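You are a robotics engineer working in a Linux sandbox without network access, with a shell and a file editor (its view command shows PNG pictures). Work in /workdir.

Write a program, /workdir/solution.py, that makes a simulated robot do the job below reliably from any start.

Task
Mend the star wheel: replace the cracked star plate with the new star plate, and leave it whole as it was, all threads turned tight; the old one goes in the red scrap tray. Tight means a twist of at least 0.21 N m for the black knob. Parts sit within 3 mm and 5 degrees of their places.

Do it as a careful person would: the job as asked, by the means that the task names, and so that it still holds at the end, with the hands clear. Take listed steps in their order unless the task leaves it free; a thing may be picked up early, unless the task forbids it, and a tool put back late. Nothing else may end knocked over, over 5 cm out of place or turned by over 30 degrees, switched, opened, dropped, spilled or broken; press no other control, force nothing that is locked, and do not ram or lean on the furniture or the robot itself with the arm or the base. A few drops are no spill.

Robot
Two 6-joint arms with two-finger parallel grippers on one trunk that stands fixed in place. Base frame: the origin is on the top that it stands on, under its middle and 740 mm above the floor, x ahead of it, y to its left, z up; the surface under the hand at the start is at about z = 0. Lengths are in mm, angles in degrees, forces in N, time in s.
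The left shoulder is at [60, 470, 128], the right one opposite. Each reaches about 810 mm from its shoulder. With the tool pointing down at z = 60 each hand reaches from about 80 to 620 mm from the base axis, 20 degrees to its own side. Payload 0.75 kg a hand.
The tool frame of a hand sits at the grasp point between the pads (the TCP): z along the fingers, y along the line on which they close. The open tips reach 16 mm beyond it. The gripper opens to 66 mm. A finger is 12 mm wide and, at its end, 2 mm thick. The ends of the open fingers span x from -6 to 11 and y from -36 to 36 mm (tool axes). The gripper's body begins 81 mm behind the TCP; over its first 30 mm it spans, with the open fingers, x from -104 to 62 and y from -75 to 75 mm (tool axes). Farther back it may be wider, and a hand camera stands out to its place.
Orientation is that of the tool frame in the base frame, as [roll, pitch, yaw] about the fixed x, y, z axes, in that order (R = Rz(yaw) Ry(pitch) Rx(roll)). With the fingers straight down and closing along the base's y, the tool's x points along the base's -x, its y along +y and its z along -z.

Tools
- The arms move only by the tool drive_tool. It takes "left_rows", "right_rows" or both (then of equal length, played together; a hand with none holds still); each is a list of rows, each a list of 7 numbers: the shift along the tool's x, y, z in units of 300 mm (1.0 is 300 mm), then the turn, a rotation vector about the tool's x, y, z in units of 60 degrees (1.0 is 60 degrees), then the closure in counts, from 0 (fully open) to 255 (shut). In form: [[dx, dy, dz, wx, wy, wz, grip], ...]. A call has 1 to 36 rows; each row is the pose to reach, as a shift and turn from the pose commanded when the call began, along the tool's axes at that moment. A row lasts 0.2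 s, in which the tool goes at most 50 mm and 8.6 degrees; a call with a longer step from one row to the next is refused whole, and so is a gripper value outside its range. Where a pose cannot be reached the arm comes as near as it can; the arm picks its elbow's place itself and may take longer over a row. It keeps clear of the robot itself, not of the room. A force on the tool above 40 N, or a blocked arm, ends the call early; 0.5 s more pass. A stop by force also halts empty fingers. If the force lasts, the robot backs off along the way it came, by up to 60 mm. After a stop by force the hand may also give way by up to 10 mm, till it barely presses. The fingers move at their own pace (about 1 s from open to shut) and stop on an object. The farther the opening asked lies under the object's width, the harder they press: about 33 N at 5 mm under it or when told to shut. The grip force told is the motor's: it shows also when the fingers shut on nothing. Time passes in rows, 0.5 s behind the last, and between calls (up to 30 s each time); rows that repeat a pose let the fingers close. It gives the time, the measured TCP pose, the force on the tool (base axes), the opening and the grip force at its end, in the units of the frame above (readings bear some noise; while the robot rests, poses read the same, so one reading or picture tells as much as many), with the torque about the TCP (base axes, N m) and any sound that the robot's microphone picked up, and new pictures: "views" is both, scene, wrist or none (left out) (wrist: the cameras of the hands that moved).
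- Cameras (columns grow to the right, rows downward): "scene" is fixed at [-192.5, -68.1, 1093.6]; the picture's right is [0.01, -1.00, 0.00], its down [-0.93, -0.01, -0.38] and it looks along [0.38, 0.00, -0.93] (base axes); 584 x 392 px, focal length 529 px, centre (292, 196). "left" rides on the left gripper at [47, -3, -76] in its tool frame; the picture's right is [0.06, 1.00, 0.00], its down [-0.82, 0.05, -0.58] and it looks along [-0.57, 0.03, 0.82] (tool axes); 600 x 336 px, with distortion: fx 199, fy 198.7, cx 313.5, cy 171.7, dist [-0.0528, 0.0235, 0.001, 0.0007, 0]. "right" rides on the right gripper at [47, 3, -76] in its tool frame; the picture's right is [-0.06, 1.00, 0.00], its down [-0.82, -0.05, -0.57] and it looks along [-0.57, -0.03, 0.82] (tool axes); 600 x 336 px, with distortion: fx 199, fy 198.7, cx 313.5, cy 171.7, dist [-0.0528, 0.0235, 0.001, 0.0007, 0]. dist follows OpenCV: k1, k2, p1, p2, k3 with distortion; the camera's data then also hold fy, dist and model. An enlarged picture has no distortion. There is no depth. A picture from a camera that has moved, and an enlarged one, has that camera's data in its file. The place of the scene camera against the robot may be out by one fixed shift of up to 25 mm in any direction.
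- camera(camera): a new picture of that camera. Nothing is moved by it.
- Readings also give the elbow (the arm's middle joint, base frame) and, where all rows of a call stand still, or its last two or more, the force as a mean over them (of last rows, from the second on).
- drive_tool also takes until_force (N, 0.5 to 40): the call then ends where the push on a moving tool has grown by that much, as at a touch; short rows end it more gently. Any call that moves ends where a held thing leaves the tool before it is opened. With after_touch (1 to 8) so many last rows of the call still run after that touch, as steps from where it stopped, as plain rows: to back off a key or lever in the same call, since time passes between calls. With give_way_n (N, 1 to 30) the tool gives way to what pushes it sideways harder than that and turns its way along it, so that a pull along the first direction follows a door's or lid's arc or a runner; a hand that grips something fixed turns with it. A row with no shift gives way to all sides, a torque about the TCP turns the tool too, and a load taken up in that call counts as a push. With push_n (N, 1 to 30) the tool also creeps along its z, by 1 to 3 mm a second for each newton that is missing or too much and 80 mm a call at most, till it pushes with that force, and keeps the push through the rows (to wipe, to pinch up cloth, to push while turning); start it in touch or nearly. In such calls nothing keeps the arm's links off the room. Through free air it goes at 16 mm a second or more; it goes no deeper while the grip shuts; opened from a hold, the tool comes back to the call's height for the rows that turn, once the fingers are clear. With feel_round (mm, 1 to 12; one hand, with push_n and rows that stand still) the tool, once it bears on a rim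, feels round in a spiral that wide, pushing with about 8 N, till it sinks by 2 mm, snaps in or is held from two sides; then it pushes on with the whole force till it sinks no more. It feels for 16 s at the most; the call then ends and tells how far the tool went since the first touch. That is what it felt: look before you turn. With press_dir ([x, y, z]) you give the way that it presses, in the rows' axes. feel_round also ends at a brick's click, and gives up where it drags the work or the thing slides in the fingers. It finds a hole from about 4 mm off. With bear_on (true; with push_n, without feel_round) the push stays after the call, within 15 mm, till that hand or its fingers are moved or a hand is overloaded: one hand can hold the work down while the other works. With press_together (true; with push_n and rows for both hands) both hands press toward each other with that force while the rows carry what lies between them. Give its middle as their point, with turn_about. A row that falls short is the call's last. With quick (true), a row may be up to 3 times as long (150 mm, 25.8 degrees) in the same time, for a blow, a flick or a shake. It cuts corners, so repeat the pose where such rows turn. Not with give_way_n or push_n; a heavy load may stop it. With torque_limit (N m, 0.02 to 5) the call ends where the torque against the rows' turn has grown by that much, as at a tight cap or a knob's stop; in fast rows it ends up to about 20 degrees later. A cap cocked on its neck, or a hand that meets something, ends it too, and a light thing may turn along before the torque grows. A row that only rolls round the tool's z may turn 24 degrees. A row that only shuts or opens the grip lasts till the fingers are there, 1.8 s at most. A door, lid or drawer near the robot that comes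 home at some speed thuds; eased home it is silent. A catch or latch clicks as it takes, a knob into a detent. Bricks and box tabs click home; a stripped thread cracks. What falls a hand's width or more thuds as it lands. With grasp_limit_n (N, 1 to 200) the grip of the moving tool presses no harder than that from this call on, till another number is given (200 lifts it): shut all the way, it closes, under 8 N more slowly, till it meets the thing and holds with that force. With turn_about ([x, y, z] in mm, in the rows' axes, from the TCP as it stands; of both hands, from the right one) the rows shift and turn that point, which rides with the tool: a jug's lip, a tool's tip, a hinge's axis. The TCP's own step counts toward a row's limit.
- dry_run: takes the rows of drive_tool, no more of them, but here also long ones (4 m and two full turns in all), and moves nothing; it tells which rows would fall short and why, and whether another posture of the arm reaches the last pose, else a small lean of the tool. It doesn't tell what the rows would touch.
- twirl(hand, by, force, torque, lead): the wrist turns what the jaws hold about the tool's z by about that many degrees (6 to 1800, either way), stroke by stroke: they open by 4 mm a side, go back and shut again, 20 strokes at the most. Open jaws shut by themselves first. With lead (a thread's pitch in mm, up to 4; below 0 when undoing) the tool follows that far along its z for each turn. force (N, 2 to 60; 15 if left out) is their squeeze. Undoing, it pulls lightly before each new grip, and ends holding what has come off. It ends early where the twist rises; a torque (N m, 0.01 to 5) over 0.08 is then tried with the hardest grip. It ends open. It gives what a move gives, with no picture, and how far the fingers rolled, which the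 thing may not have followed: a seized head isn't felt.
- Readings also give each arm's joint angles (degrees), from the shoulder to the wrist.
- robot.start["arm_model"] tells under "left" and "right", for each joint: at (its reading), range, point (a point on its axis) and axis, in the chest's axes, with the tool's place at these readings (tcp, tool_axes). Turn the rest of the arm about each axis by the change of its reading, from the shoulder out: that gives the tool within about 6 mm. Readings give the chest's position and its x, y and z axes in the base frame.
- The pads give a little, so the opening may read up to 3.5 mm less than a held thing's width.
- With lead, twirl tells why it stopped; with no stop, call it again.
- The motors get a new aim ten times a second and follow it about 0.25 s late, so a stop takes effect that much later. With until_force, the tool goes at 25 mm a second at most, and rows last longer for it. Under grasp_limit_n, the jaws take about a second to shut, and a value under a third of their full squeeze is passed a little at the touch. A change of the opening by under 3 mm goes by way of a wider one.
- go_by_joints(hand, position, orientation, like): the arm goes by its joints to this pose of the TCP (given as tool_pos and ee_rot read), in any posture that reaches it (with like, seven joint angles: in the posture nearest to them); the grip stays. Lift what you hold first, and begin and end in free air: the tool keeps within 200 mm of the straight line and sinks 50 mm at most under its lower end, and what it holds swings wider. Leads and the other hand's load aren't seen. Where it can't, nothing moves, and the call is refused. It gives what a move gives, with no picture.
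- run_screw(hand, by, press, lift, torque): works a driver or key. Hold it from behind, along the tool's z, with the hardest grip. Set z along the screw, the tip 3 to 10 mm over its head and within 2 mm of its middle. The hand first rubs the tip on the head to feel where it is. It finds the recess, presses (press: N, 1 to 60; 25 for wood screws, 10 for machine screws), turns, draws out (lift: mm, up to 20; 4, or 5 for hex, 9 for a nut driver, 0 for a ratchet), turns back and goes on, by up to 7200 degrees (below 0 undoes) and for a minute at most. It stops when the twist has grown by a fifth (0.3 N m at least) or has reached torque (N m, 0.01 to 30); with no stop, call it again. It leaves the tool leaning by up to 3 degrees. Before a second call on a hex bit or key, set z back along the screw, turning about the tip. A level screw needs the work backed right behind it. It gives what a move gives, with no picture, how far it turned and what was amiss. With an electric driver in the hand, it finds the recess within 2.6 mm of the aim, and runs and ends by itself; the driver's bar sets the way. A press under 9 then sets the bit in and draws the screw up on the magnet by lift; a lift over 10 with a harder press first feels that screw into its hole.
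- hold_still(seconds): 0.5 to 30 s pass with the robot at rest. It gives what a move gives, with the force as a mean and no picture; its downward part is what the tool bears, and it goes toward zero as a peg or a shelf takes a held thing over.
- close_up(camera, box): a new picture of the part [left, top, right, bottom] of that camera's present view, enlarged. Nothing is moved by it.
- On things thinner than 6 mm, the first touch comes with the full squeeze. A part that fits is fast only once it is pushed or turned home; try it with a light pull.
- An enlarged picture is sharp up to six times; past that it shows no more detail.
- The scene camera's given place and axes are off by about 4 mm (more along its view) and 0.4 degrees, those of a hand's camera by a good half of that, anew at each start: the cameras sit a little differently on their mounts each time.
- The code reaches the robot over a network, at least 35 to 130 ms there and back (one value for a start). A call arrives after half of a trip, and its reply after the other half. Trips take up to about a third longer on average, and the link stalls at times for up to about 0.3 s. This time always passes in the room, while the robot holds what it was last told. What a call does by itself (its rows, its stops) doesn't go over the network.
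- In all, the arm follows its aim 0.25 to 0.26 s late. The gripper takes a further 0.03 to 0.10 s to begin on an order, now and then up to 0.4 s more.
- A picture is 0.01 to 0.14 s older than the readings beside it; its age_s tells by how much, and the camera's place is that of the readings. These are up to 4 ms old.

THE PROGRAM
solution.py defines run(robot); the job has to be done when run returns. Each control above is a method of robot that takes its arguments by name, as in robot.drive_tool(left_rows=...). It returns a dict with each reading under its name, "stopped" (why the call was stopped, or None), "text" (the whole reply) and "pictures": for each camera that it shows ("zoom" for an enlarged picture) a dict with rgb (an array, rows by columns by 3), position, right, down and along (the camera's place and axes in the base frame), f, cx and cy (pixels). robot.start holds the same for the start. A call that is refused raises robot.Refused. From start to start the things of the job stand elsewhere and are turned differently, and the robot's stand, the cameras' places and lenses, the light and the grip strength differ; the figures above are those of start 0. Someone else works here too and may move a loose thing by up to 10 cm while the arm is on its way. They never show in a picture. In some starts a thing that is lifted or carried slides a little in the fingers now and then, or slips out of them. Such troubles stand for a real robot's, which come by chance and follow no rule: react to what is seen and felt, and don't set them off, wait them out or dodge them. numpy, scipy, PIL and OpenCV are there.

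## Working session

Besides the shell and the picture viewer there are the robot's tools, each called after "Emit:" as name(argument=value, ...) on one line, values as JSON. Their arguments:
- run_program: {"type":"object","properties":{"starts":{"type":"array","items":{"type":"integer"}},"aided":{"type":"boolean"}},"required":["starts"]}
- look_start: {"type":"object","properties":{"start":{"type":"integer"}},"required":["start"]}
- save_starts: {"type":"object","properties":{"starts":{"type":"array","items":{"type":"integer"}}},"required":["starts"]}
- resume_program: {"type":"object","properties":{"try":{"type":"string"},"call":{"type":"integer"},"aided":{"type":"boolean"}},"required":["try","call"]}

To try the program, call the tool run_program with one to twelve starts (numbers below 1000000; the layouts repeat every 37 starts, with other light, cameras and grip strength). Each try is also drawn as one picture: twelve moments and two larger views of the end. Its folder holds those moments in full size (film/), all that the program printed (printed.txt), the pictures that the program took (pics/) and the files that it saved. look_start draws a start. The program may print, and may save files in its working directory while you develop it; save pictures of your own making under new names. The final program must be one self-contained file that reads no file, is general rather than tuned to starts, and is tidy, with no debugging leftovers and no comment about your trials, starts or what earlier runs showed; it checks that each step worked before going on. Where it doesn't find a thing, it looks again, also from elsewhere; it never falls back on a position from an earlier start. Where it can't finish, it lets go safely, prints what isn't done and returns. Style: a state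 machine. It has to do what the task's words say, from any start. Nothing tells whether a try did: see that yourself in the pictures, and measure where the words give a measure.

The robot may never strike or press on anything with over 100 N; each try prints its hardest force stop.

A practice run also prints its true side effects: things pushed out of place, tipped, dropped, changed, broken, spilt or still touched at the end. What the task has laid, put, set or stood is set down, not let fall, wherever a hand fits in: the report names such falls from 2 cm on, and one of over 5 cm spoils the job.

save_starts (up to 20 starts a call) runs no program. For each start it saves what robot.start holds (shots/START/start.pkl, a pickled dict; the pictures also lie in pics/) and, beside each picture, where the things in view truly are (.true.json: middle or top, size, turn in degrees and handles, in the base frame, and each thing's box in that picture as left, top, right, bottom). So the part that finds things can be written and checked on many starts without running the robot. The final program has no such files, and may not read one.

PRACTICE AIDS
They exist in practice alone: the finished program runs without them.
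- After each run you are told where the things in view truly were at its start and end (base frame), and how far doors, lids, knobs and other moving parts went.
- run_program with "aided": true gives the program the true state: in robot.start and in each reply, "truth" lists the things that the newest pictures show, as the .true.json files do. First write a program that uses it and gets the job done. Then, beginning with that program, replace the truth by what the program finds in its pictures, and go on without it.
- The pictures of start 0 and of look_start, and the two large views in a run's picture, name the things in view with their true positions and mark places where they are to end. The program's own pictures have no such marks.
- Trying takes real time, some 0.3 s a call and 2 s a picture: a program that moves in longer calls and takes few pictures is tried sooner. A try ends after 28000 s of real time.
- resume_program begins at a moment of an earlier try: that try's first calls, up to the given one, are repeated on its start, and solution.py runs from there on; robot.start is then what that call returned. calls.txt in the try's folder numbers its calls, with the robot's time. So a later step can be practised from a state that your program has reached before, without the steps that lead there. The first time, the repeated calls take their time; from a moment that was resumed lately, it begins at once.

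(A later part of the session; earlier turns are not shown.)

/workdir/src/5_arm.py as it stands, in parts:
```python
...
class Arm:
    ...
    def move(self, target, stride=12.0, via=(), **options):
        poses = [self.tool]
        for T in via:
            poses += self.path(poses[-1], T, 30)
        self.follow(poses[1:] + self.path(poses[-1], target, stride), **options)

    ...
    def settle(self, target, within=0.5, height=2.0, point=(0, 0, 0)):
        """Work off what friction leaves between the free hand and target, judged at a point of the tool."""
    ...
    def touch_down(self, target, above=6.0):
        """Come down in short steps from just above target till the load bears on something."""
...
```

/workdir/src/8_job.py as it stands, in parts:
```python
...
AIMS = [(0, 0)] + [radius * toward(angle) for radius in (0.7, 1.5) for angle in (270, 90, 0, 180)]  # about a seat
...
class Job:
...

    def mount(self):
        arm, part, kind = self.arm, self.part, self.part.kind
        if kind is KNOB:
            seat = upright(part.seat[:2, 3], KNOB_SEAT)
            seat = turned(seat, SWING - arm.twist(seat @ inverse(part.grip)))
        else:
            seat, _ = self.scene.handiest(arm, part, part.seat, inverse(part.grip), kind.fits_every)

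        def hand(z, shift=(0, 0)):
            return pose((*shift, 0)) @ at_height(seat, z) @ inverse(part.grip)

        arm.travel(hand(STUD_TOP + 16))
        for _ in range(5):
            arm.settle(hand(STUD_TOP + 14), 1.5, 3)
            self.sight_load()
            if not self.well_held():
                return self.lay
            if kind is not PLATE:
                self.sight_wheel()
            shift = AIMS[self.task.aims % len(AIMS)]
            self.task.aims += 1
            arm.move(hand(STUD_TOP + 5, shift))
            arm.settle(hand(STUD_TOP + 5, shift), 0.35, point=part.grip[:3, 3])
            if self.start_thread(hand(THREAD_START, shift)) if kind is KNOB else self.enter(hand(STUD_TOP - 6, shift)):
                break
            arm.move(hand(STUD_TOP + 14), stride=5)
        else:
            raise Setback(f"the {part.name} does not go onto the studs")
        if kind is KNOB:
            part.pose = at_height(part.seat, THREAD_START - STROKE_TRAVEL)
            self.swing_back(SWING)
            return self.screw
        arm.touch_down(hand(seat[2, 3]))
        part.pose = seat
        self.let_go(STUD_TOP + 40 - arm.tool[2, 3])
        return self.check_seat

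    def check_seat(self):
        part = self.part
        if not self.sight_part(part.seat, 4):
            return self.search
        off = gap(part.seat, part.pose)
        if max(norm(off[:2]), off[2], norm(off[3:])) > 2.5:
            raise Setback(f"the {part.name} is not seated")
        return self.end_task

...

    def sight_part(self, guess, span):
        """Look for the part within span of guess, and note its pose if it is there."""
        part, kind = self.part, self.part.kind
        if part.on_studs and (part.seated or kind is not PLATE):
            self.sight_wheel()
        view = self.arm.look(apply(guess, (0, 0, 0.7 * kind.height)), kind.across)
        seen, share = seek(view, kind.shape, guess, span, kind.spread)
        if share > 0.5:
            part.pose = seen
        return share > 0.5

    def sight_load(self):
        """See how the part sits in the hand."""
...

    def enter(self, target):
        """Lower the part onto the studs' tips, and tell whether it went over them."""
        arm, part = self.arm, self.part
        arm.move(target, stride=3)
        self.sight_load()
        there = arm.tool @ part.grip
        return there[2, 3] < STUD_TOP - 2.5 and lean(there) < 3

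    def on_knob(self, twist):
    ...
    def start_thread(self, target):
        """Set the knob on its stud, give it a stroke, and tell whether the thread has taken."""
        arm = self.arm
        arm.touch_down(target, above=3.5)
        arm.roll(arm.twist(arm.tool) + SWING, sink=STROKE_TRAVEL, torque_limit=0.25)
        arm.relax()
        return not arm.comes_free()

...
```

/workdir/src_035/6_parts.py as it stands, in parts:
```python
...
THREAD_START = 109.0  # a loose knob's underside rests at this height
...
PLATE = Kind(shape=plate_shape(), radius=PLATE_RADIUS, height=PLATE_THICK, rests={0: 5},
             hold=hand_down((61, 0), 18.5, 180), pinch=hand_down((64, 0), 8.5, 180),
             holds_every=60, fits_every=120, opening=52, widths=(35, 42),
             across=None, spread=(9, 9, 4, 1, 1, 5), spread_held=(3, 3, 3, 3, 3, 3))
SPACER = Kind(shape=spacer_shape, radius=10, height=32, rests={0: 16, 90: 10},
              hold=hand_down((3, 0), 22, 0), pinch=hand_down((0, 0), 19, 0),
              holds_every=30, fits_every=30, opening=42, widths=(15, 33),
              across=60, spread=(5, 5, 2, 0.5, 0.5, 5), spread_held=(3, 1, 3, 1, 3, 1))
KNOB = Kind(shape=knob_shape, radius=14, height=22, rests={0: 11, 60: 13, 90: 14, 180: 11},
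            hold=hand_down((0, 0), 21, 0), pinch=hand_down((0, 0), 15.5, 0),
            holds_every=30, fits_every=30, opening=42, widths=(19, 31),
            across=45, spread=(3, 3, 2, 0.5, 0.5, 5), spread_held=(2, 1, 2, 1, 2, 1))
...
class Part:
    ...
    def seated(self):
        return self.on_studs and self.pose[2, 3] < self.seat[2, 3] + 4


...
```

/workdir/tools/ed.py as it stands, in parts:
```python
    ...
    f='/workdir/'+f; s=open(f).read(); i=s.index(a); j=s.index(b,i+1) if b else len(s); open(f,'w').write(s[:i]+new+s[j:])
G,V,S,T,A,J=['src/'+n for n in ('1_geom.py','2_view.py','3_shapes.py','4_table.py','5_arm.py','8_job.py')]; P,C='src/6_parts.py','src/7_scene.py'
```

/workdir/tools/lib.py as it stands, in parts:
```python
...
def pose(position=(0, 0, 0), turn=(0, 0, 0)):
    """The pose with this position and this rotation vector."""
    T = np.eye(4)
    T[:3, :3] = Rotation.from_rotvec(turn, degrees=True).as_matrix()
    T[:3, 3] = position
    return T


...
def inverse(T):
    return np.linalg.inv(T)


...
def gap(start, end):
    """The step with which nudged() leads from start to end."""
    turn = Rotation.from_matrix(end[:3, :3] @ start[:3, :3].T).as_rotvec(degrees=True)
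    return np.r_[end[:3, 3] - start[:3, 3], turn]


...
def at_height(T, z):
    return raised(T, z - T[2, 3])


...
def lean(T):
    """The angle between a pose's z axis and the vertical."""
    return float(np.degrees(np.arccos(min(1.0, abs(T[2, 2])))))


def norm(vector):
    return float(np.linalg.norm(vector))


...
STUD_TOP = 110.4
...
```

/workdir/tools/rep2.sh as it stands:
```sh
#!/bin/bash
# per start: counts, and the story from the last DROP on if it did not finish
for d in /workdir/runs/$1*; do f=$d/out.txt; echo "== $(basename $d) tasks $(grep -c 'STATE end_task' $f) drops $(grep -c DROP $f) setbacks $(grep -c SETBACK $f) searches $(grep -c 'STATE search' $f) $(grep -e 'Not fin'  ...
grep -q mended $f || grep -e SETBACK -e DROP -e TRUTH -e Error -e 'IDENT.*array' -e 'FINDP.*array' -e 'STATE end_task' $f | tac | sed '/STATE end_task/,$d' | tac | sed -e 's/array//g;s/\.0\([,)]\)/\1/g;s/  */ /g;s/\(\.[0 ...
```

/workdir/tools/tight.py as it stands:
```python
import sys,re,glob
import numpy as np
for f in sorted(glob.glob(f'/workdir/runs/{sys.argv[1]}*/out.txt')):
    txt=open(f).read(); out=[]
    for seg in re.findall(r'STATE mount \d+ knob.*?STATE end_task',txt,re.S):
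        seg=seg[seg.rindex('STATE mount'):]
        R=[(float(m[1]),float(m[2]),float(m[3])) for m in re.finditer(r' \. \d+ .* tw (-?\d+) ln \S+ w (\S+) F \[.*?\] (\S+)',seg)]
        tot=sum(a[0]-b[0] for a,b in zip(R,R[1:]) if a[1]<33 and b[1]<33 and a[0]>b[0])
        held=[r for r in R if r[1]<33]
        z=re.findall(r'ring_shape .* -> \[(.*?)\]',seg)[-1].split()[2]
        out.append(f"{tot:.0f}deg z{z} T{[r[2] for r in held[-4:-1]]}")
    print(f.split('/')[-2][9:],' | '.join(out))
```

```bash
cd /workdir && python3 - <<'E'
def sub(p,a,b):
    s=open(p).read(); assert s.count(a)==1,(s.count(a),a); open(p,'w').write(s.replace(a,b))
J='src/8_job.py'
sub(J,'''        def hand(z, shift=(0, 0)):
            return pose((*shift, 0)) @ at_height(seat, z) @ inverse(part.grip)
''','''        def hand(z):
            return pose((*AIMS[task.misses % len(AIMS)], 0)) @ at_height(seat, z) @ inverse(part.grip)
''')
sub(J,'''    def mount(self):
        arm, part, kind = self.arm, self.part, self.part.kind
''','''    def mount(self):
        arm, task, part, kind = self.arm, self.task, self.part, self.part.kind
''')
sub(J,'''            shift = AIMS[self.task.aims % len(AIMS)]
            self.task.aims += 1
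            arm.move(hand(STUD_TOP + 5, shift))
            arm.settle(hand(STUD_TOP + 5, shift), 0.35, point=part.grip[:3, 3])
            if self.start_thread(hand(THREAD_START, shift)) if kind is KNOB else self.enter(hand(STUD_TOP - 6, shift)):
                break
''','''            aimed = functools.partial(hand, shift=AIMS[self.task.aims % len(AIMS)])
            self.task.aims += 1
            arm.move(aimed(STUD_TOP + 5))
            arm.settle(aimed(STUD_TOP + 5), 0.35, point=part.grip[:3, 3])
            if self.start_thread(aimed(THREAD_START)) if kind is KNOB else self.slide_on(aimed):
                break
''')
sub(J,'''        def hand(z):
            return pose((*AIMS[task.misses % len(AIMS)], 0)) @ at_height(seat, z) @ inverse(part.grip)
''','''        def hand(z, shift=(0, 0)):
            return pose((*shift, 0)) @ at_height(seat, z) @ inverse(part.grip)
''')
sub(J,'''    def mount(self):
        arm, task, part, kind = self.arm, self.task, self.part, self.part.kind
''','''    def mount(self):
        arm, part, kind = self.arm, self.part, self.part.kind
''')
sub(J,'''        arm.touch_down(hand(seat[2, 3]))
        part.pose = seat
''','''        part.pose = seat
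''')
sub(J,'''    def enter(self, target):
        """Lower the part onto the studs' tips, and tell whether it went over them."""
        arm, part = self.arm, self.part
        arm.move(target, stride=3)
        self.sight_load()
        there = arm.tool @ part.grip
        return there[2, 3] < STUD_TOP - 2.5 and lean(there) < 3
''','''    def slide_on(self, hand):
        """Let the part down the studs, and tell whether it went all the way. hand(z) holds it at the height z."""
        arm, part = self.arm, self.part

        def below(z):
            self.sight_load()
            return part.pose[2, 3] < z and lean(part.pose) < 3

        arm.move(hand(STUD_TOP - 6), stride=3)
        if not below(STUD_TOP - 2.5):
            return False
        arm.touch_down(hand(part.seat[2, 3]))
        return part.kind is SPACER or below(part.seat[2, 3] + 2.7)  # a plate's sharp holes may catch on the way
''')
sub(J,'''        part = self.part
        if not self.sight_part(part.seat, 4):
            return self.search
        off = gap(part.seat, part.pose)
        if max(norm(off[:2]), off[2], norm(off[3:])) > 2.5:
''','''        part = self.part
        if not self.sight_part(part.seat, 4, own_landmark=False):
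            return self.search
        off = gap(part.seat, part.pose)
        if norm(off[:2]) > 4 or off[2] > 2.7 or norm(off[3:]) > 2.5:
''')
sub(J,'''    def sight_part(self, guess, span):
        """Look for the part within span of guess, and note its pose if it is there."""
        part, kind = self.part, self.part.kind
        if part.on_studs and (part.seated or kind is not PLATE):
''','''    def sight_part(self, guess, span, own_landmark=True):
        """Look for the part within span of guess, and note its pose if it is there."""
        part, kind = self.part, self.part.kind
        if part.on_studs and (kind is not PLATE or (part.seated and own_landmark)):
''')
sub('src/6_parts.py','self.pose[2, 3] < self.seat[2, 3] + 4','self.pose[2, 3] < self.seat[2, 3] + 3')
E
./mk.sh dev/dbg2.py; python3 tools/unused.py; awk 'length>120' src/*.py
```

```text
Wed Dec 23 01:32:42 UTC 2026
ring_shape {'eye'}
holes_shape {'eye'}
unused def __str__
set()
```

Emit:
run_program(starts=[161,164,167,43,21,83,57,9,17,148,149,150])

```text
start 161: the program ran to its end; ended at 1345 s after 956 calls; force stops 0; side effects: none; picture: runs/036_start161/film.png
truly, at the start (base frame, mm): new star plate middle [253.0, 343.0, 29.0], turned -37.0 degrees; blue star plate middle [175.0, 50.0, 97.0], turned -90.0 degrees; black knob middle [211.0, 50.0, 113.0], turned -90.0 degrees; black knob middle [157.0, 81.0, 113.0], turned -90.0 degrees; black knob middle [157.0, 19.0, 113.0], turned -90.0 degrees; cracked star plate middle [175.0, 50.0, 55.0], turned -90.0 degrees; red scrap tray top [205.0, -240.0, 4.0], turned 180.0 degrees; star wheel leaflet middle [504.0, 13.0, 133.0], turned -87.0 degrees; plate stand middle [253.0, 343.0, 12.0], turned -57.0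 degrees; red scrap tray middle [205.0, -240.0, 14.0], turned -90.0 degrees; paper towel roll middle [535.0, 580.0, 115.0], turned -90.0 degrees
truly, at the end (base frame, mm): new star plate middle [174.0, 50.0, 55.0], turned -90.0 degrees; blue star plate middle [174.0, 50.0, 97.0], turned -90.0 degrees; black knob middle [211.0, 50.0, 113.0], turned 8.0 degrees; black knob middle [157.0, 81.0, 113.0], turned 2.0 degrees; black knob middle [157.0, 19.0, 113.0], turned -5.0 degrees; cracked star plate middle [208.0, -240.0, 9.0], turned -89.0 degrees; red scrap tray top [205.0, -240.0, 4.0], turned 180.0 degrees; plate stand middle [253.0, 343.0, 12.0], turned -57.0 degrees; paper towel roll middle [535.0, 580.0, 115.0], turned -90.0 degrees; red scrap tray middle [205.0, -240.0, 14.0], turned -90.0 degrees; masking tape middle [535.0, -450.0, 13.0], turned -90.0 degrees

start 164: the program ran to its end; ended at 1432 s after 973 calls; force stops 0; side effects: none; picture: runs/036_start164/film.png
truly, at the start (base frame, mm): new star plate middle [199.0, 287.0, 29.0], turned -46.0 degrees; blue star plate middle [175.0, 50.0, 97.0], turned -90.0 degrees; black knob middle [211.0, 50.0, 113.0], turned -90.0 degrees; black knob middle [157.0, 81.0, 113.0], turned -90.0 degrees; black knob middle [157.0, 19.0, 113.0], turned -90.0 degrees; cracked star plate middle [175.0, 50.0, 55.0], turned -90.0 degrees; red scrap tray top [205.0, -240.0, 4.0], turned 180.0 degrees; star wheel leaflet middle [489.0, 92.0, 133.0], turned -85.0 degrees; plate stand middle [199.0, 287.0, 12.0], turned -66.0 degrees; red scrap tray middle [205.0, -240.0, 14.0], turned -90.0 degrees
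truly, at the end (base frame, mm): new star plate middle [175.0, 51.0, 55.0], turned 30.0 degrees; blue star plate middle [175.0, 51.0, 97.0], turned -90.0 degrees; black knob middle [211.0, 50.0, 113.0], turned -39.0 degrees; black knob middle [157.0, 81.0, 113.0], turned -8.0 degrees; black knob middle [157.0, 19.0, 113.0], turned -8.0 degrees; cracked star plate middle [206.0, -239.0, 9.0], turned -91.0 degrees; red scrap tray top [205.0, -240.0, 4.0], turned 180.0 degrees; plate stand middle [199.0, 287.0, 12.0], turned -66.0 degrees; red scrap tray middle [205.0, -240.0, 14.0], turned -90.0 degrees; masking tape middle [535.0, -450.0, 13.0], turned -90.0 degrees

start 167: the program ran to its end; ended at 1356 s after 971 calls; force stops 0; side effects: none; picture: runs/036_start167/film.png
truly, at the start (base frame, mm): new star plate middle [226.0, 247.0, 29.0], turned -73.0 degrees; blue star plate middle [175.0, 100.0, 97.0], turned -90.0 degrees; black knob middle [211.0, 100.0, 113.0], turned -90.0 degrees; black knob middle [157.0, 131.0, 113.0], turned -90.0 degrees; black knob middle [157.0, 69.0, 113.0], turned -90.0 degrees; cracked star plate middle [175.0, 100.0, 55.0], turned -90.0 degrees; red scrap tray top [205.0, -190.0, 4.0], turned -180.0 degrees; star wheel leaflet middle [481.0, 204.0, 133.0], turned -97.0 degrees; plate stand middle [226.0, 247.0, 12.0], turned -93.0 degrees; masking tape middle [535.0, -400.0, 13.0], turned -90.0 degrees; red scrap tray middle [205.0, -190.0, 14.0], turned -90.0 degrees
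truly, at the end (base frame, mm): new star plate middle [175.0, 100.0, 55.0], turned -90.0 degrees; blue star plate middle [175.0, 101.0, 97.0], turned -90.0 degrees; black knob middle [211.0, 100.0, 113.0], turned -28.0 degrees; black knob middle [157.0, 131.0, 113.0], turned -9.0 degrees; black knob middle [157.0, 69.0, 113.0], turned 6.0 degrees; cracked star plate middle [205.0, -188.0, 9.0], turned -90.0 degrees; red scrap tray top [205.0, -190.0, 4.0], turned -180.0 degrees; paper towel roll middle [535.0, 630.0, 115.0], turned -90.0 degrees; plate stand middle [226.0, 247.0, 12.0], turned -93.0 degrees; masking tape middle [535.0, -400.0, 13.0], turned -90.0 degrees; star wheel leaflet middle [481.0, 204.0, 133.0], turned -97.0 degrees; red scrap tray middle [205.0, -190.0, 14.0], turned -90.0 degrees; parts bin middle [495.0, -770.0, 63.0], turned -90.0 degrees

start 43: the program ran to its end; ended at 1426 s after 969 calls; force stops 0; side effects: none; picture: runs/036_start43/film.png
truly, at the start (base frame, mm): new star plate middle [254.0, 282.0, 29.0], turned -94.0 degrees; blue star plate middle [175.0, 50.0, 97.0], turned -90.0 degrees; black knob middle [211.0, 50.0, 113.0], turned -90.0 degrees; black knob middle [157.0, 81.0, 113.0], turned -90.0 degrees; black knob middle [157.0, 19.0, 113.0], turned -90.0 degrees; cracked star plate middle [175.0, 50.0, 55.0], turned -90.0 degrees; red scrap tray top [205.0, -240.0, 4.0], turned -180.0 degrees; plate stand middle [254.0, 282.0, 12.0], turned -114.0 degrees; star wheel leaflet middle [446.0, -50.0, 133.0], turned -94.0 degrees; masking tape middle [535.0, -450.0, 13.0], turned -90.0 degrees; red scrap tray middle [205.0, -240.0, 14.0], turned -90.0 degrees
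truly, at the end (base frame, mm): new star plate middle [176.0, 49.0, 55.0], turned -90.0 degrees; blue star plate middle [176.0, 50.0, 97.0], turned -90.0 degrees; black knob middle [211.0, 50.0, 113.0], turned -30.0 degrees; black knob middle [157.0, 81.0, 113.0], turned -8.0 degrees; black knob middle [157.0, 19.0, 113.0], turned -6.0 degrees; cracked star plate middle [206.0, -238.0, 9.0], turned -90.0 degrees; red scrap tray top [205.0, -240.0, 4.0], turned -180.0 degrees; plate stand middle [254.0, 282.0, 12.0], turned -114.0 degrees; paper towel roll middle [535.0, 580.0, 115.0], turned -90.0 degrees; red scrap tray middle [205.0, -240.0, 14.0], turned -90.0 degrees; masking tape middle [535.0, -450.0, 13.0], turned -90.0 degrees

start 21: the program ran to its end; ended at 1377 s after 936 calls; force stops 0; side effects: none; picture: runs/036_start21/film.png
truly, at the start (base frame, mm): new star plate middle [60.0, 258.0, 29.0], turned -108.0 degrees; blue star plate middle [125.0, 100.0, 97.0], turned -90.0 degrees; black knob middle [161.0, 100.0, 113.0], turned -90.0 degrees; black knob middle [107.0, 131.0, 113.0], turned -90.0 degrees; black knob middle [107.0, 69.0, 113.0], turned -90.0 degrees; cracked star plate middle [125.0, 100.0, 55.0], turned -90.0 degrees; red scrap tray top [155.0, -190.0, 4.0], turned -180.0 degrees; star wheel leaflet middle [428.0, 70.0, 133.0], turned -87.0 degrees; plate stand middle [60.0, 258.0, 12.0], turned -128.0 degrees; masking tape middle [485.0, -400.0, 13.0], turned -90.0 degrees; paper towel roll middle [485.0, 630.0, 115.0], turned -90.0 degrees; parts bin middle [445.0, -770.0, 63.0], turned -90.0 degrees; red scrap tray middle [155.0, -190.0, 14.0], turned -90.0 degrees
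truly, at the end (base frame, mm): new star plate middle [125.0, 99.0, 55.0], turned 30.0 degrees; blue star plate middle [125.0, 100.0, 97.0], turned -89.0 degrees; black knob middle [161.0, 100.0, 113.0], turned 0.0 degrees; black knob middle [107.0, 131.0, 113.0], turned -16.0 degrees; black knob middle [107.0, 69.0, 113.0], turned -13.0 degrees; cracked star plate middle [151.0, -194.0, 9.0], turned -134.0 degrees; red scrap tray top [155.0, -190.0, 4.0], turned -180.0 degrees; masking tape middle [485.0, -400.0, 13.0], turned -90.0 degrees; plate stand middle [60.0, 258.0, 12.0], turned -128.0 degrees; red scrap tray middle [155.0, -190.0, 14.0], turned -90.0 degrees; parts bin middle [445.0, -770.0, 63.0], turned -90.0 degrees

start 83: the program ran to its end; ended at 1368 s after 966 calls; force stops 0; side effects: none; picture: runs/036_start83/film.png
truly, at the start (base frame, mm): new star plate middle [190.0, 224.0, 29.0], turned -42.0 degrees; blue star plate middle [175.0, 50.0, 97.0], turned -90.0 degrees; black knob middle [211.0, 50.0, 113.0], turned -90.0 degrees; black knob middle [157.0, 81.0, 113.0], turned -90.0 degrees; black knob middle [157.0, 19.0, 113.0], turned -90.0 degrees; cracked star plate middle [175.0, 50.0, 55.0], turned -90.0 degrees; red scrap tray top [205.0, -240.0, 4.0], turned 180.0 degrees; star wheel leaflet middle [469.0, -1.0, 133.0], turned -99.0 degrees; plate stand middle [190.0, 224.0, 12.0], turned -62.0 degrees; red scrap tray middle [205.0, -240.0, 14.0], turned -90.0 degrees
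truly, at the end (base frame, mm): new star plate middle [176.0, 50.0, 55.0], turned -90.0 degrees; blue star plate middle [175.0, 50.0, 97.0], turned -90.0 degrees; black knob middle [211.0, 50.0, 113.0], turned -33.0 degrees; black knob middle [157.0, 81.0, 113.0], turned -7.0 degrees; black knob middle [157.0, 19.0, 113.0], turned -18.0 degrees; cracked star plate middle [207.0, -239.0, 9.0], turned -90.0 degrees; red scrap tray top [205.0, -240.0, 4.0], turned 180.0 degrees; paper towel roll middle [535.0, 580.0, 115.0], turned -90.0 degrees; red scrap tray middle [205.0, -240.0, 14.0], turned -90.0 degrees; masking tape middle [535.0, -450.0, 13.0], turned -90.0 degrees; plate stand middle [190.0, 224.0, 12.0], turned -62.0 degrees

start 57: the program ran to its end; ended at 1434 s after 969 calls; force stops 0; side effects: none; picture: runs/036_start57/film.png
truly, at the start (base frame, mm): new star plate middle [220.0, 221.0, 29.0], turned -104.0 degrees; blue star plate middle [125.0, 100.0, 97.0], turned -90.0 degrees; black knob middle [161.0, 100.0, 113.0], turned -90.0 degrees; black knob middle [107.0, 131.0, 113.0], turned -90.0 degrees; black knob middle [107.0, 69.0, 113.0], turned -90.0 degrees; cracked star plate middle [125.0, 100.0, 55.0], turned -90.0 degrees; red scrap tray top [155.0, -190.0, 4.0], turned -180.0 degrees; plate stand middle [220.0, 221.0, 12.0], turned -124.0 degrees; masking tape middle [485.0, -400.0, 13.0], turned -90.0 degrees; star wheel leaflet middle [446.0, 39.0, 133.0], turned -85.0 degrees; parts bin middle [445.0, -770.0, 63.0], turned -90.0 degrees; paper towel roll middle [485.0, 630.0, 115.0], turned -90.0 degrees; red scrap tray middle [155.0, -190.0, 14.0], turned -90.0 degrees
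truly, at the end (base frame, mm): new star plate middle [125.0, 99.0, 55.0], turned -90.0 degrees; blue star plate middle [125.0, 100.0, 97.0], turned -90.0 degrees; black knob middle [161.0, 100.0, 113.0], turned -27.0 degrees; black knob middle [107.0, 131.0, 113.0], turned -5.0 degrees; black knob middle [107.0, 69.0, 113.0], turned -10.0 degrees; cracked star plate middle [155.0, -188.0, 9.0], turned -134.0 degrees; red scrap tray top [155.0, -190.0, 4.0], turned -180.0 degrees; paper towel roll middle [485.0, 630.0, 115.0], turned -90.0 degrees; masking tape middle [485.0, -400.0, 13.0], turned -90.0 degrees; plate stand middle [220.0, 221.0, 12.0], turned -124.0 degrees; red scrap tray middle [155.0, -190.0, 14.0], turned -90.0 degrees; parts bin middle [445.0, -770.0, 63.0], turned -90.0 degrees

start 9: the program ran to its end; ended at 1346 s after 910 calls; force stops 0; side effects: none; picture: runs/036_start9/film.png
truly, at the start (base frame, mm): new star plate middle [190.0, 224.0, 29.0], turned -42.0 degrees; blue star plate middle [175.0, 50.0, 97.0], turned -90.0 degrees; black knob middle [211.0, 50.0, 113.0], turned -90.0 degrees; black knob middle [157.0, 81.0, 113.0], turned -90.0 degrees; black knob middle [157.0, 19.0, 113.0], turned -90.0 degrees; cracked star plate middle [175.0, 50.0, 55.0], turned -90.0 degrees; red scrap tray top [205.0, -240.0, 4.0], turned 180.0 degrees; star wheel leaflet middle [469.0, -1.0, 133.0], turned -99.0 degrees; plate stand middle [190.0, 224.0, 12.0], turned -62.0 degrees; red scrap tray middle [205.0, -240.0, 14.0], turned -90.0 degrees
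truly, at the end (base frame, mm): new star plate middle [175.0, 49.0, 55.0], turned -90.0 degrees; blue star plate middle [176.0, 50.0, 97.0], turned -90.0 degrees; black knob middle [211.0, 50.0, 113.0], turned -28.0 degrees; black knob middle [157.0, 81.0, 113.0], turned -5.0 degrees; black knob middle [157.0, 19.0, 113.0], turned -12.0 degrees; cracked star plate middle [209.0, -237.0, 9.0], turned -90.0 degrees; red scrap tray top [205.0, -240.0, 4.0], turned 180.0 degrees; paper towel roll middle [535.0, 580.0, 115.0], turned -90.0 degrees; red scrap tray middle [205.0, -240.0, 14.0], turned -90.0 degrees; masking tape middle [535.0, -450.0, 13.0], turned -90.0 degrees; plate stand middle [190.0, 224.0, 12.0], turned -62.0 degrees

start 17: the program ran to its end; ended at 1615 s after 1019 calls; force stops 0; side effects: none; picture: runs/036_start17/film.png
truly, at the start (base frame, mm): new star plate middle [181.0, 219.0, 29.0], turned -106.0 degrees; blue star plate middle [175.0, 50.0, 97.0], turned -90.0 degrees; black knob middle [211.0, 50.0, 113.0], turned -90.0 degrees; black knob middle [157.0, 81.0, 113.0], turned -90.0 degrees; black knob middle [157.0, 19.0, 113.0], turned -90.0 degrees; cracked star plate middle [175.0, 50.0, 55.0], turned -90.0 degrees; red scrap tray top [205.0, -240.0, 4.0], turned 180.0 degrees; star wheel leaflet middle [438.0, 113.0, 133.0], turned -81.0 degrees; plate stand middle [181.0, 219.0, 12.0], turned -126.0 degrees; red scrap tray middle [205.0, -240.0, 14.0], turned -90.0 degrees
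truly, at the end (base frame, mm): new star plate middle [176.0, 49.0, 55.0], turned -90.0 degrees; blue star plate middle [176.0, 50.0, 97.0], turned 150.0 degrees; black knob middle [211.0, 50.0, 113.0], turned -26.0 degrees; black knob middle [157.0, 81.0, 113.0], turned -2.0 degrees; black knob middle [157.0, 19.0, 113.0], turned -11.0 degrees; cracked star plate middle [206.0, -237.0, 9.0], turned -149.0 degrees; red scrap tray top [205.0, -240.0, 4.0], turned 180.0 degrees; red scrap tray middle [205.0, -240.0, 14.0], turned -90.0 degrees; masking tape middle [535.0, -450.0, 13.0], turned -90.0 degrees; plate stand middle [185.0, 165.0, 12.0], turned -124.0 degrees; star wheel leaflet middle [438.0, 113.0, 133.0], turned -81.0 degrees

start 148: the program ran to its end; ended at 1353 s after 981 calls; force stops 1, the hardest at 46 N; side effects: none; picture: runs/036_start148/film.png
truly, at the start (base frame, mm): new star plate middle [247.0, 314.0, 29.0], turned -41.0 degrees; blue star plate middle [175.0, 50.0, 97.0], turned -90.0 degrees; spacer middle [157.0, 81.0, 76.0], turned -90.0 degrees; spacer middle [157.0, 19.0, 76.0], turned -90.0 degrees; black knob middle [211.0, 50.0, 113.0], turned -90.0 degrees; black knob middle [157.0, 81.0, 113.0], turned -90.0 degrees; black knob middle [157.0, 19.0, 113.0], turned -90.0 degrees; cracked star plate middle [175.0, 50.0, 55.0], turned -90.0 degrees; red scrap tray top [205.0, -240.0, 4.0], turned 180.0 degrees; star wheel leaflet middle [495.0, 7.0, 133.0], turned -91.0 degrees; plate stand middle [247.0, 314.0, 12.0], turned -61.0 degrees; red scrap tray middle [205.0, -240.0, 14.0], turned -90.0 degrees
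truly, at the end (base frame, mm): new star plate middle [174.0, 50.0, 55.0], turned -89.0 degrees; blue star plate middle [175.0, 49.0, 97.0], turned -90.0 degrees; spacer middle [157.0, 82.0, 76.0], turned -94.0 degrees; spacer middle [157.0, 19.0, 76.0], turned -90.0 degrees; black knob middle [211.0, 50.0, 113.0], turned 2.0 degrees; black knob middle [157.0, 81.0, 113.0], turned -9.0 degrees; black knob middle [157.0, 19.0, 113.0], turned -10.0 degrees; cracked star plate middle [208.0, -240.0, 9.0], turned -90.0 degrees; red scrap tray top [205.0, -240.0, 4.0], turned 180.0 degrees; plate stand middle [247.0, 314.0, 12.0], turned -61.0 degrees; paper towel roll middle [542.0, 581.0, 115.0], turned -91.0 degrees; red scrap tray middle [205.0, -240.0, 14.0], turned -90.0 degrees; masking tape middle [535.0, -450.0, 13.0], turned -90.0 degrees

start 149: the program ran to its end; ended at 1428 s after 951 calls; force stops 0; side effects: none; picture: runs/036_start149/film.png
truly, at the start (base frame, mm): new star plate middle [226.0, 215.0, 29.0], turned -92.0 degrees; blue star plate middle [175.0, 50.0, 97.0], turned -90.0 degrees; black knob middle [211.0, 50.0, 113.0], turned -90.0 degrees; black knob middle [157.0, 81.0, 113.0], turned -90.0 degrees; black knob middle [157.0, 19.0, 113.0], turned -90.0 degrees; cracked star plate middle [175.0, 50.0, 55.0], turned -90.0 degrees; red scrap tray top [205.0, -240.0, 4.0], turned 180.0 degrees; plate stand middle [226.0, 215.0, 12.0], turned -112.0 degrees; star wheel leaflet middle [483.0, 72.0, 133.0], turned -84.0 degrees; red scrap tray middle [205.0, -240.0, 14.0], turned -90.0 degrees; paper towel roll middle [535.0, 580.0, 115.0], turned -90.0 degrees
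truly, at the end (base frame, mm): new star plate middle [175.0, 50.0, 55.0], turned -90.0 degrees; blue star plate middle [175.0, 50.0, 97.0], turned -90.0 degrees; black knob middle [211.0, 50.0, 113.0], turned -27.0 degrees; black knob middle [157.0, 81.0, 113.0], turned -1.0 degrees; black knob middle [157.0, 19.0, 113.0], turned -10.0 degrees; cracked star plate middle [205.0, -235.0, 9.0], turned -90.0 degrees; red scrap tray top [205.0, -240.0, 4.0], turned 180.0 degrees; paper towel roll middle [535.0, 580.0, 115.0], turned -90.0 degrees; red scrap tray middle [205.0, -240.0, 14.0], turned -90.0 degrees; masking tape middle [535.0, -450.0, 13.0], turned -90.0 degrees; plate stand middle [226.0, 215.0, 12.0], turned -112.0 degrees

start 150: the program ran to its end; ended at 1331 s after 962 calls; force stops 0; side effects: none; picture: runs/036_start150/film.png
truly, at the start (base frame, mm): new star plate middle [141.0, 220.0, 29.0], turned -88.0 degrees; blue star plate middle [175.0, 50.0, 97.0], turned -90.0 degrees; black knob middle [211.0, 50.0, 113.0], turned -90.0 degrees; black knob middle [157.0, 81.0, 113.0], turned -90.0 degrees; black knob middle [157.0, 19.0, 113.0], turned -90.0 degrees; cracked star plate middle [175.0, 50.0, 55.0], turned -90.0 degrees; red scrap tray top [205.0, -240.0, 4.0], turned 180.0 degrees; star wheel leaflet middle [454.0, -41.0, 133.0], turned -86.0 degrees; plate stand middle [141.0, 220.0, 12.0], turned -108.0 degrees; red scrap tray middle [205.0, -240.0, 14.0], turned -90.0 degrees
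truly, at the end (base frame, mm): new star plate middle [175.0, 49.0, 55.0], turned -90.0 degrees; blue star plate middle [175.0, 50.0, 97.0], turned -90.0 degrees; black knob middle [211.0, 50.0, 113.0], turned -2.0 degrees; black knob middle [157.0, 81.0, 113.0], turned -1.0 degrees; black knob middle [157.0, 19.0, 113.0], turned -10.0 degrees; cracked star plate middle [203.0, -237.0, 9.0], turned -149.0 degrees; red scrap tray top [205.0, -240.0, 4.0], turned 180.0 degrees; masking tape middle [535.0, -450.0, 13.0], turned -90.0 degrees; red scrap tray middle [205.0, -240.0, 14.0], turned -90.0 degrees; plate stand middle [141.0, 220.0, 12.0], turned -108.0 degrees
```

```bash
cd /workdir && cp -r src src_036; tools/rep2.sh 036; python3 tools/tight.py 036 | cut -c1-150; for s in 148 17; do echo == $s; grep -n -B7 -A8 -e 'SETBACK' -e 'STATE search' runs/036_start$s/out.txt | cut -c1-150 | grep -v 'IDENT.*None' | head -75; done
```

```text
== 036_start148 tasks 17 drops 0 setbacks 1 searches 2 The star wheel is mended, and the cracked plate is in the sc
== 036_start149 tasks 17 drops 0 setbacks 0 searches 0 The star wheel is mended, and the cracked plate is in the sc
== 036_start150 tasks 17 drops 0 setbacks 0 searches 0 The star wheel is mended, and the cracked plate is in the sc
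== 036_start161 tasks 17 drops 0 setbacks 1 searches 1 The star wheel is mended, and the cracked plate is in the sc
== 036_start164 tasks 17 drops 0 setbacks 1 searches 1 The star wheel is mended, and the cracked plate is in the sc
== 036_start167 tasks 17 drops 0 setbacks 1 searches 1 The star wheel is mended, and the cracked plate is in the sc
== 036_start17 tasks 17 drops 0 setbacks 1 searches 2 The star wheel is mended, and the cracked plate is in the sc
== 036_start21 tasks 17 drops 0 setbacks 0 searches 0 The star wheel is mended, and the cracked plate is in the sc
== 036_start43 tasks 17 drops 0 setbacks 0 searches 0 The star wheel is mended, and the cracked plate is in the sc
== 036_start57 tasks 17 drops 0 setbacks 0 searches 0 The star wheel is mended, and the cracked plate is in the sc
== 036_start83 tasks 17 drops 0 setbacks 0 searches 0 The star wheel is mended, and the cracked plate is in the sc
== 036_start9 tasks 17 drops 0 setbacks 0 searches 0 The star wheel is mended, and the cracked plate is in the sc
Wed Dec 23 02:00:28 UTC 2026
148 2139deg z100.97 T[0.38, 0.44, 0.41] | 2135deg z101.03 T[0.37, 0.42, 0.46] | 2143deg z101.11 T[0.39, 0.41, 0.49]
149 2135deg z101.02 T[0.36, 0.42, 0.44] | 2134deg z101. T[0.37, 0.4, 0.45] | 2134deg z100.91 T[0.39, 0.4, 0.48]
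150 2458deg z100.76 T[0.37, 0.45, 0.46] | 2133deg z100.84 T[0.37, 0.39, 0.45] | 2141deg z100.92 T[0.41, 0.43, 0.54]
161 2133deg z100.81 T[0.35, 0.4, 0.47] | 2128deg z100.92 T[0.35, 0.45, 0.43] | 2137deg z100.71 T[0.38, 0.41, 0.48]
164 2134deg z101.14 T[0.35, 0.41, 0.44] | 2138deg z101.15 T[0.35, 0.44, 0.47] | 2138deg z100.96 T[0.42, 0.4, 0.49]
167 2134deg z101.58 T[0.36, 0.42, 0.45] | 2135deg z101.09 T[0.37, 0.46, 0.5] | 2148deg z101.85 T[0.21, 0.38, 0.47]
17 2156deg z101.42 T[0.36, 0.5, 0.59] | 2132deg z101.27 T[0.41, 0.4, 0.49] | 2142deg z101.51 T[0.38, 0.43, 0.47]
21 2130deg z100.94 T[0.37, 0.43, 0.43] | 2136deg z100.71 T[0.36, 0.42, 0.49] | 2447deg z100.87 T[0.35, 0.4, 0.44]
43 2166deg z101.33 T[0.36, 0.4, 0.44] | 2144deg z101.14 T[0.37, 0.46, 0.48] | 2136deg z100.98 T[0.4, 0.43, 0.47]
57 2129deg z101.13 T[0.39, 0.38, 0.46] | 2132deg z101.26 T[0.38, 0.44, 0.5] | 2129deg z101.23 T[0.31, 0.41, 0.48]
83 2134deg z101.01 T[0.36, 0.39, 0.52] | 2136deg z101.48 T[0.35, 0.39, 0.48] | 2147deg z101.4 T[0.36, 0.45, 0.52]
9 2132deg z100.61 T[0.37, 0.4, 0.49] | 2136deg z101.19 T[0.35, 0.39, 0.45] | 2134deg z101.16 T[0.37, 0.41, 0.47]
== 148
520-STATE end_task 489 new plate to the wheel  
521-STATE begin_task 489 spacer to the wheel  
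522-STATE take 489 spacer to the wheel  
523-      . 490 705.1 l [205.96 103.15 150.78] tw -50 ln 0.6 w 41.7 F [0.9, -1.5, -2.6] -0.02
524-STATE pick 490 spacer to the wheel  (array([379.41, 519.01,  15.83]), 0, 'hold', 0)
525-      . 491 711.0 l [377.43 514.14  91.49] tw -37 ln 1.5 w 41.7 F [1.0, 0.3, 2.1] 0.02
526-    seek 141 sight_part spacer_shape 0.09 [11.77 11.2   0.65 -0.13  0.05 -0.04] -> [391.23 530.24   0.47] 0.1
527:STATE search 492 spacer to the wheel  
528-   TRUTH spacer {} last [379.41 519.01  15.83]
529-      . 495 712.5 l [377.15 513.63  90.12] tw -38 ln 1.7 w 65.6 F [-1.7, 0.0, 1.2] 0.03
530-      . 496 715.3 l [361.6  517.86 300.23] tw 0 ln 0.7 w 65.6 F [-3.8, -0.4, -3.3] -0.02
531-    IDENT 143 [436. 602.   0.] (array([431.58, 598.  ,  11.35]), 0) 0.7
532-STATE begin_task 498 spacer to the wheel  
533-STATE take 498 spacer to the wheel  
534-      . 499 718.1 l [362.   518.07 300.84] tw 0 ln 0.7 w 41.7 F [-2.7, 0.2, -1.6] -0.02
535-STATE pick 499 spacer to the wheel  (array([431.58, 598.  ,  11.35]), 0, 'hold', 0)
536-      . 500 725.9 l [432.5  601.15 117.72] tw 160 ln 2.5 w 41.7 F [-5.8, -2.5, 23.0] -0.2
537-      . 501 726.9 l [433.9  601.56 111.9 ] tw 160 ln 3.2 w 41.7 F [-10.3, -2.8, 29.3] -0.16
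538-    seek 144 sight_part spacer_shape 0.89 [-2.5   0.63 -0.58  0.45 -0.23  0.32] -> [429.12 598.5   -5.23] 0.4
539-      . 503 728.0 l [437.68 602.43 112.83] tw 160 ln 5.1 w 41.7 F [-5.2, -2.4, 8.8] -0.1
540-   !! 503 728.0 left [437.68 602.43 112.83] 41.7 ['stopped in row 3 (left hand): the force on the tool passed its limit at 46 N (the readings are 
541:SETBACK 503 stopped in row 3 (left hand): the force on the tool passed its limit at 46  ['pick', 'move', 'follow']
542-STATE recover 503 spacer to the wheel  
543-      . 504 729.0 l [438.66 602.85 118.18] tw 160 ln 5.9 w 41.7 F [-7.3, -1.7, 12.0] -0.07
544-      . 505 729.9 l [439.16 602.85 120.37] tw 160 ln 6.1 w 41.7 F [-2.7, -0.1, 8.8] -0.04
545-      . 506 731.3 l [435.09 604.09 146.39] tw 160 ln 5.3 w 41.7 F [0.7, 0.6, -2.6] 0.0
546:STATE search 506 spacer to the wheel  
547-   TRUTH spacer {} last [429.01 598.5   10.77]
548-      . 509 732.9 l [434.28 604.17 147.88] tw 160 ln 5.3 w 65.6 F [0.4, 0.1, -2.3] -0.03
549-      . 510 739.3 l [410.49 590.83 306.32] tw 0 ln 0.5 w 65.6 F [-5.4, -0.9, -3.4] -0.02
550-    IDENT 146 [434. 600.   0.] (array([430.59, 597.53,  11.67]), 0) 0.5
551-STATE begin_task 512 spacer to the wheel  
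552-STATE take 512 spacer to the wheel  
553-      . 513 742.6 l [410.79 590.95 307.04] tw 0 ln 0.4 w 41.7 F [-4.6, -0.7, -3.1] 0.03
554-STATE pick 513 spacer to the wheel  (array([430.59, 597.53,  11.67]), 0, 'hold', 36)
== 17
700-STATE pick 624 blue plate to the wheel  (array([271.24, 444.2 ,   5.16]), 0, 'hold', 0)
701-      . 625 932.2 l [236.74 391.97  72.68] tw 84 ln 1.0 w 51.9 F [0.4, -0.7, 2.9] -0.03
702-    seek 172 sight_part shape 0.95 [-0.45  0.48 -0.89  0.04  0.15 -0.  ] -> [270.76 444.68  -0.73] 0.5
703-      . 627 933.8 l [236.53 392.25  32.67] tw 83 ln 1.5 w 51.9 F [0.4, -0.7, 2.5] -0.02
704-      . 628 934.8 l [239.95 392.18  32.07] tw 84 ln 0.4 w 51.9 F [1.1, 0.5, 2.7] 0.03
705-      . 629 935.8 l [239.09 392.65  34.9 ] tw 83 ln 0.3 w 51.9 F [-1.1, -0.1, -3.8] -0.05
706-    seek 173 sight_part shape 0.18 [ 2.35  0.52  2.09  0.09  0.45 -0.68] -> [273.11 445.2    1.36] 1.0
707:STATE search 630 blue plate to the wheel  
708-   TRUTH blue plate {} last [270.8  444.67   4.27]
709-      . 633 937.2 l [239.4  392.66  35.7 ] tw 83 ln 0.2 w 65.3 F [0.4, 0.0, -2.3] -0.08
710-      . 634 941.4 l [251.59 446.67 303.79] tw 0 ln 0.4 w 65.3 F [-2.7, -0.8, -4.9] 0.02
711-    FINDP 174 [270. 444.] (array([209.61, 417.91,   5.02]), 1) 0.2
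712-STATE begin_task 635 blue plate to the wheel  
713-STATE take 635 blue plate to the wheel  
714-      . 636 942.8 l [251.58 447.05 304.49] tw 0 ln 0.7 w 52.1 F [-3.0, -0.2, -3.4] -0.01
715-STATE size_up 636 blue plate to the wheel  
--
736-      . 658 985.2 l [240.55 361.9   20.18] tw 151 ln 0.9 w 37.3 F [-0.8, -0.1, -0.6] 0.04
737-STATE lift 658 blue plate to the wheel  
738-      . 659 987.2 l [241.03 361.71  46.56] tw 151 ln 0.4 w 37.3 F [1.7, -0.6, -6.9] 0.03
739-    seek 181 sight_load shape 0.96 [-0.16  0.23  0.35 -0.2   0.31 -0.18] -> [-60.52   0.23  21.38] 0.8
740-STATE mount 660 blue plate to the wheel  
741-      . 661 994.5 l [157.86 216.24 162.4 ] tw 41 ln 0.8 w 0.0 F [1.5, -4.4, 0.6] 0.02
742-   !! 661 994.5 left [157.86 216.24 162.4 ] 0.0 ['stopped in row 33 (left hand): the held thing left the tool; the commanded pose is now the measu
743:SETBACK 661 stopped in row 33 (left hand): the held thing left the tool; the commanded  ['mount', 'travel', 'move']
744-STATE recover 661 blue plate to the wheel  
745-      . 662 995.6 l [157.67 216.76 162.1 ] tw 41 ln 0.8 w 0.0 F [1.3, -5.2, 0.5] 0.01
746-      . 663 996.6 l [157.79 217.37 162.01] tw 42 ln 1.0 w 0.0 F [2.2, -4.7, 0.1] 0.0
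747-      . 664 998.0 l [157.71 218.17 161.93] tw 42 ln 1.2 w 52.4 F [2.0, -4.2, -0.3] 0.01
748-      . 665 998.8 l [156.55 221.28 168.  ] tw 42 ln 1.4 w 52.4 F [0.1, -1.2, -2.4] -0.02
749:STATE search 665 blue plate to the wheel  
750-   TRUTH blue plate {} last [211.58 189.21 145.53]
751-      . 668 1000.1 l [156.64 220.78 169.57] tw 42 ln 1.1 w 65.8 F [1.3, -1.3, -0.5] -0.04
752-      . 669 1002.3 l [204.14 209.79 304.97] tw 0 ln 0.4 w 65.8 F [-1.3, 4.1, -4.5] 0.04
753-    FINDP 182 [212. 190.] None 39.3
754-      . 671 1034.0 l [188.86 131.45 304.5 ] tw 0 ln 0.2 w 65.8 F [-1.9, 4.9, -5.0] 0.04
755-    FINDP 183 [194. 112.] None 38.3
756-      . 673 1065.7 l [143.07 193.49 305.61] tw 0 ln 0.3 w 65.8 F [1.5, -4.9, 3.9] 0.0
757-    FINDP 184 [134. 172.] None 30.6
```

```bash
cd /workdir && for d in runs/036*; do echo -n "$(basename $d): "; awk '/^STATE/{st=$2; pl=($5=="plate")} st=="mount"&&pl&&/sight_load/{n++} st=="check_seat"&&pl&&/seek/{sub(/.*shape /,""); sub(/->.*/,""); gsub(/ +/," "); printf "%d loads %s | ", n, $0; n=0} END{print ""}' $d/out.txt; done
```

```text
036_start148: 3 loads 0.93 [-0.58 0.71 0.43 0.05 0.12 0.54]  | 3 loads 0.85 [ 0.69 -1.22 -0.09 -0.15 0.07 -0.01]  | 
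036_start149: 3 loads 0.86 [-0.25 -0.36 0.69 -0.06 -0.23 0.07]  | 5 loads 0.89 [ 0.15 -0.16 -0.49 -0.11 0.09 0.11]  | 
036_start150: 3 loads 0.87 [ 0.26 -0.34 0.27 0.05 -0.17 0.16]  | 3 loads 0.89 [-0.82 0.52 -0.35 -0.06 0.12 -0.22]  | 
036_start161: 29 loads 0.87 [-0.81 0.73 0.02 0.16 0.25 -0.05]  | 3 loads 0.82 [-0.29 -0.57 -0.04 -0.12 0.08 -0.03]  | 
036_start164: 3 loads 0.89 [ 0.04 0.76 0.14 0.06 -0.18 -0.32]  | 3 loads 0.89 [ 0.2 -0.17 -0.46 -0.19 0.19 0.06]  | 
036_start167: 3 loads 0.85 [-0.37 -0.11 0.39 0.07 -0.11 -0.08]  | 7 loads 0.88 [ 0.61 0.7 -0.47 -0.12 0.13 0.04]  | 
036_start17: 28 loads 0.85 [ 0.94 -0.07 0.64 -0.22 -0.14 0.22]  | 3 loads 0.85 [ 0.24 0.5 -0.82 -0.18 0.33 0.25]  | 
036_start21: 3 loads 0.87 [-0.17 -0.73 0.62 -0.03 -0.05 0.15]  | 3 loads 0.87 [-0.38 0.25 -0.31 -0.22 0.27 0.5 ]  | 
036_start43: 3 loads 0.85 [ 0.33 -0.57 0.63 -0.03 -0.12 -0.13]  | 5 loads 0.88 [ 0.48 -0.18 -0.4 -0.15 0.16 -0.03]  | 
036_start57: 3 loads 0.88 [ 0.37 -0.55 0.6 0.09 0.01 0.23]  | 9 loads 0.86 [-0.03 0.36 -0.55 -0.17 0.09 0.07]  | 
036_start83: 3 loads 0.89 [ 1.01 0.64 0.32 -0.15 0.23 -0.2 ]  | 14 loads 0.84 [ 0.04 -0.62 -0.48 -0.1 0.15 -0.16]  | 
036_start9: 3 loads 0.9 [ 0.54 -0.25 0.34 -0.26 0.16 -0.32]  | 3 loads 0.88 [ 0.55 0.54 -1.09 -0.09 0.17 0.25]  | 
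```

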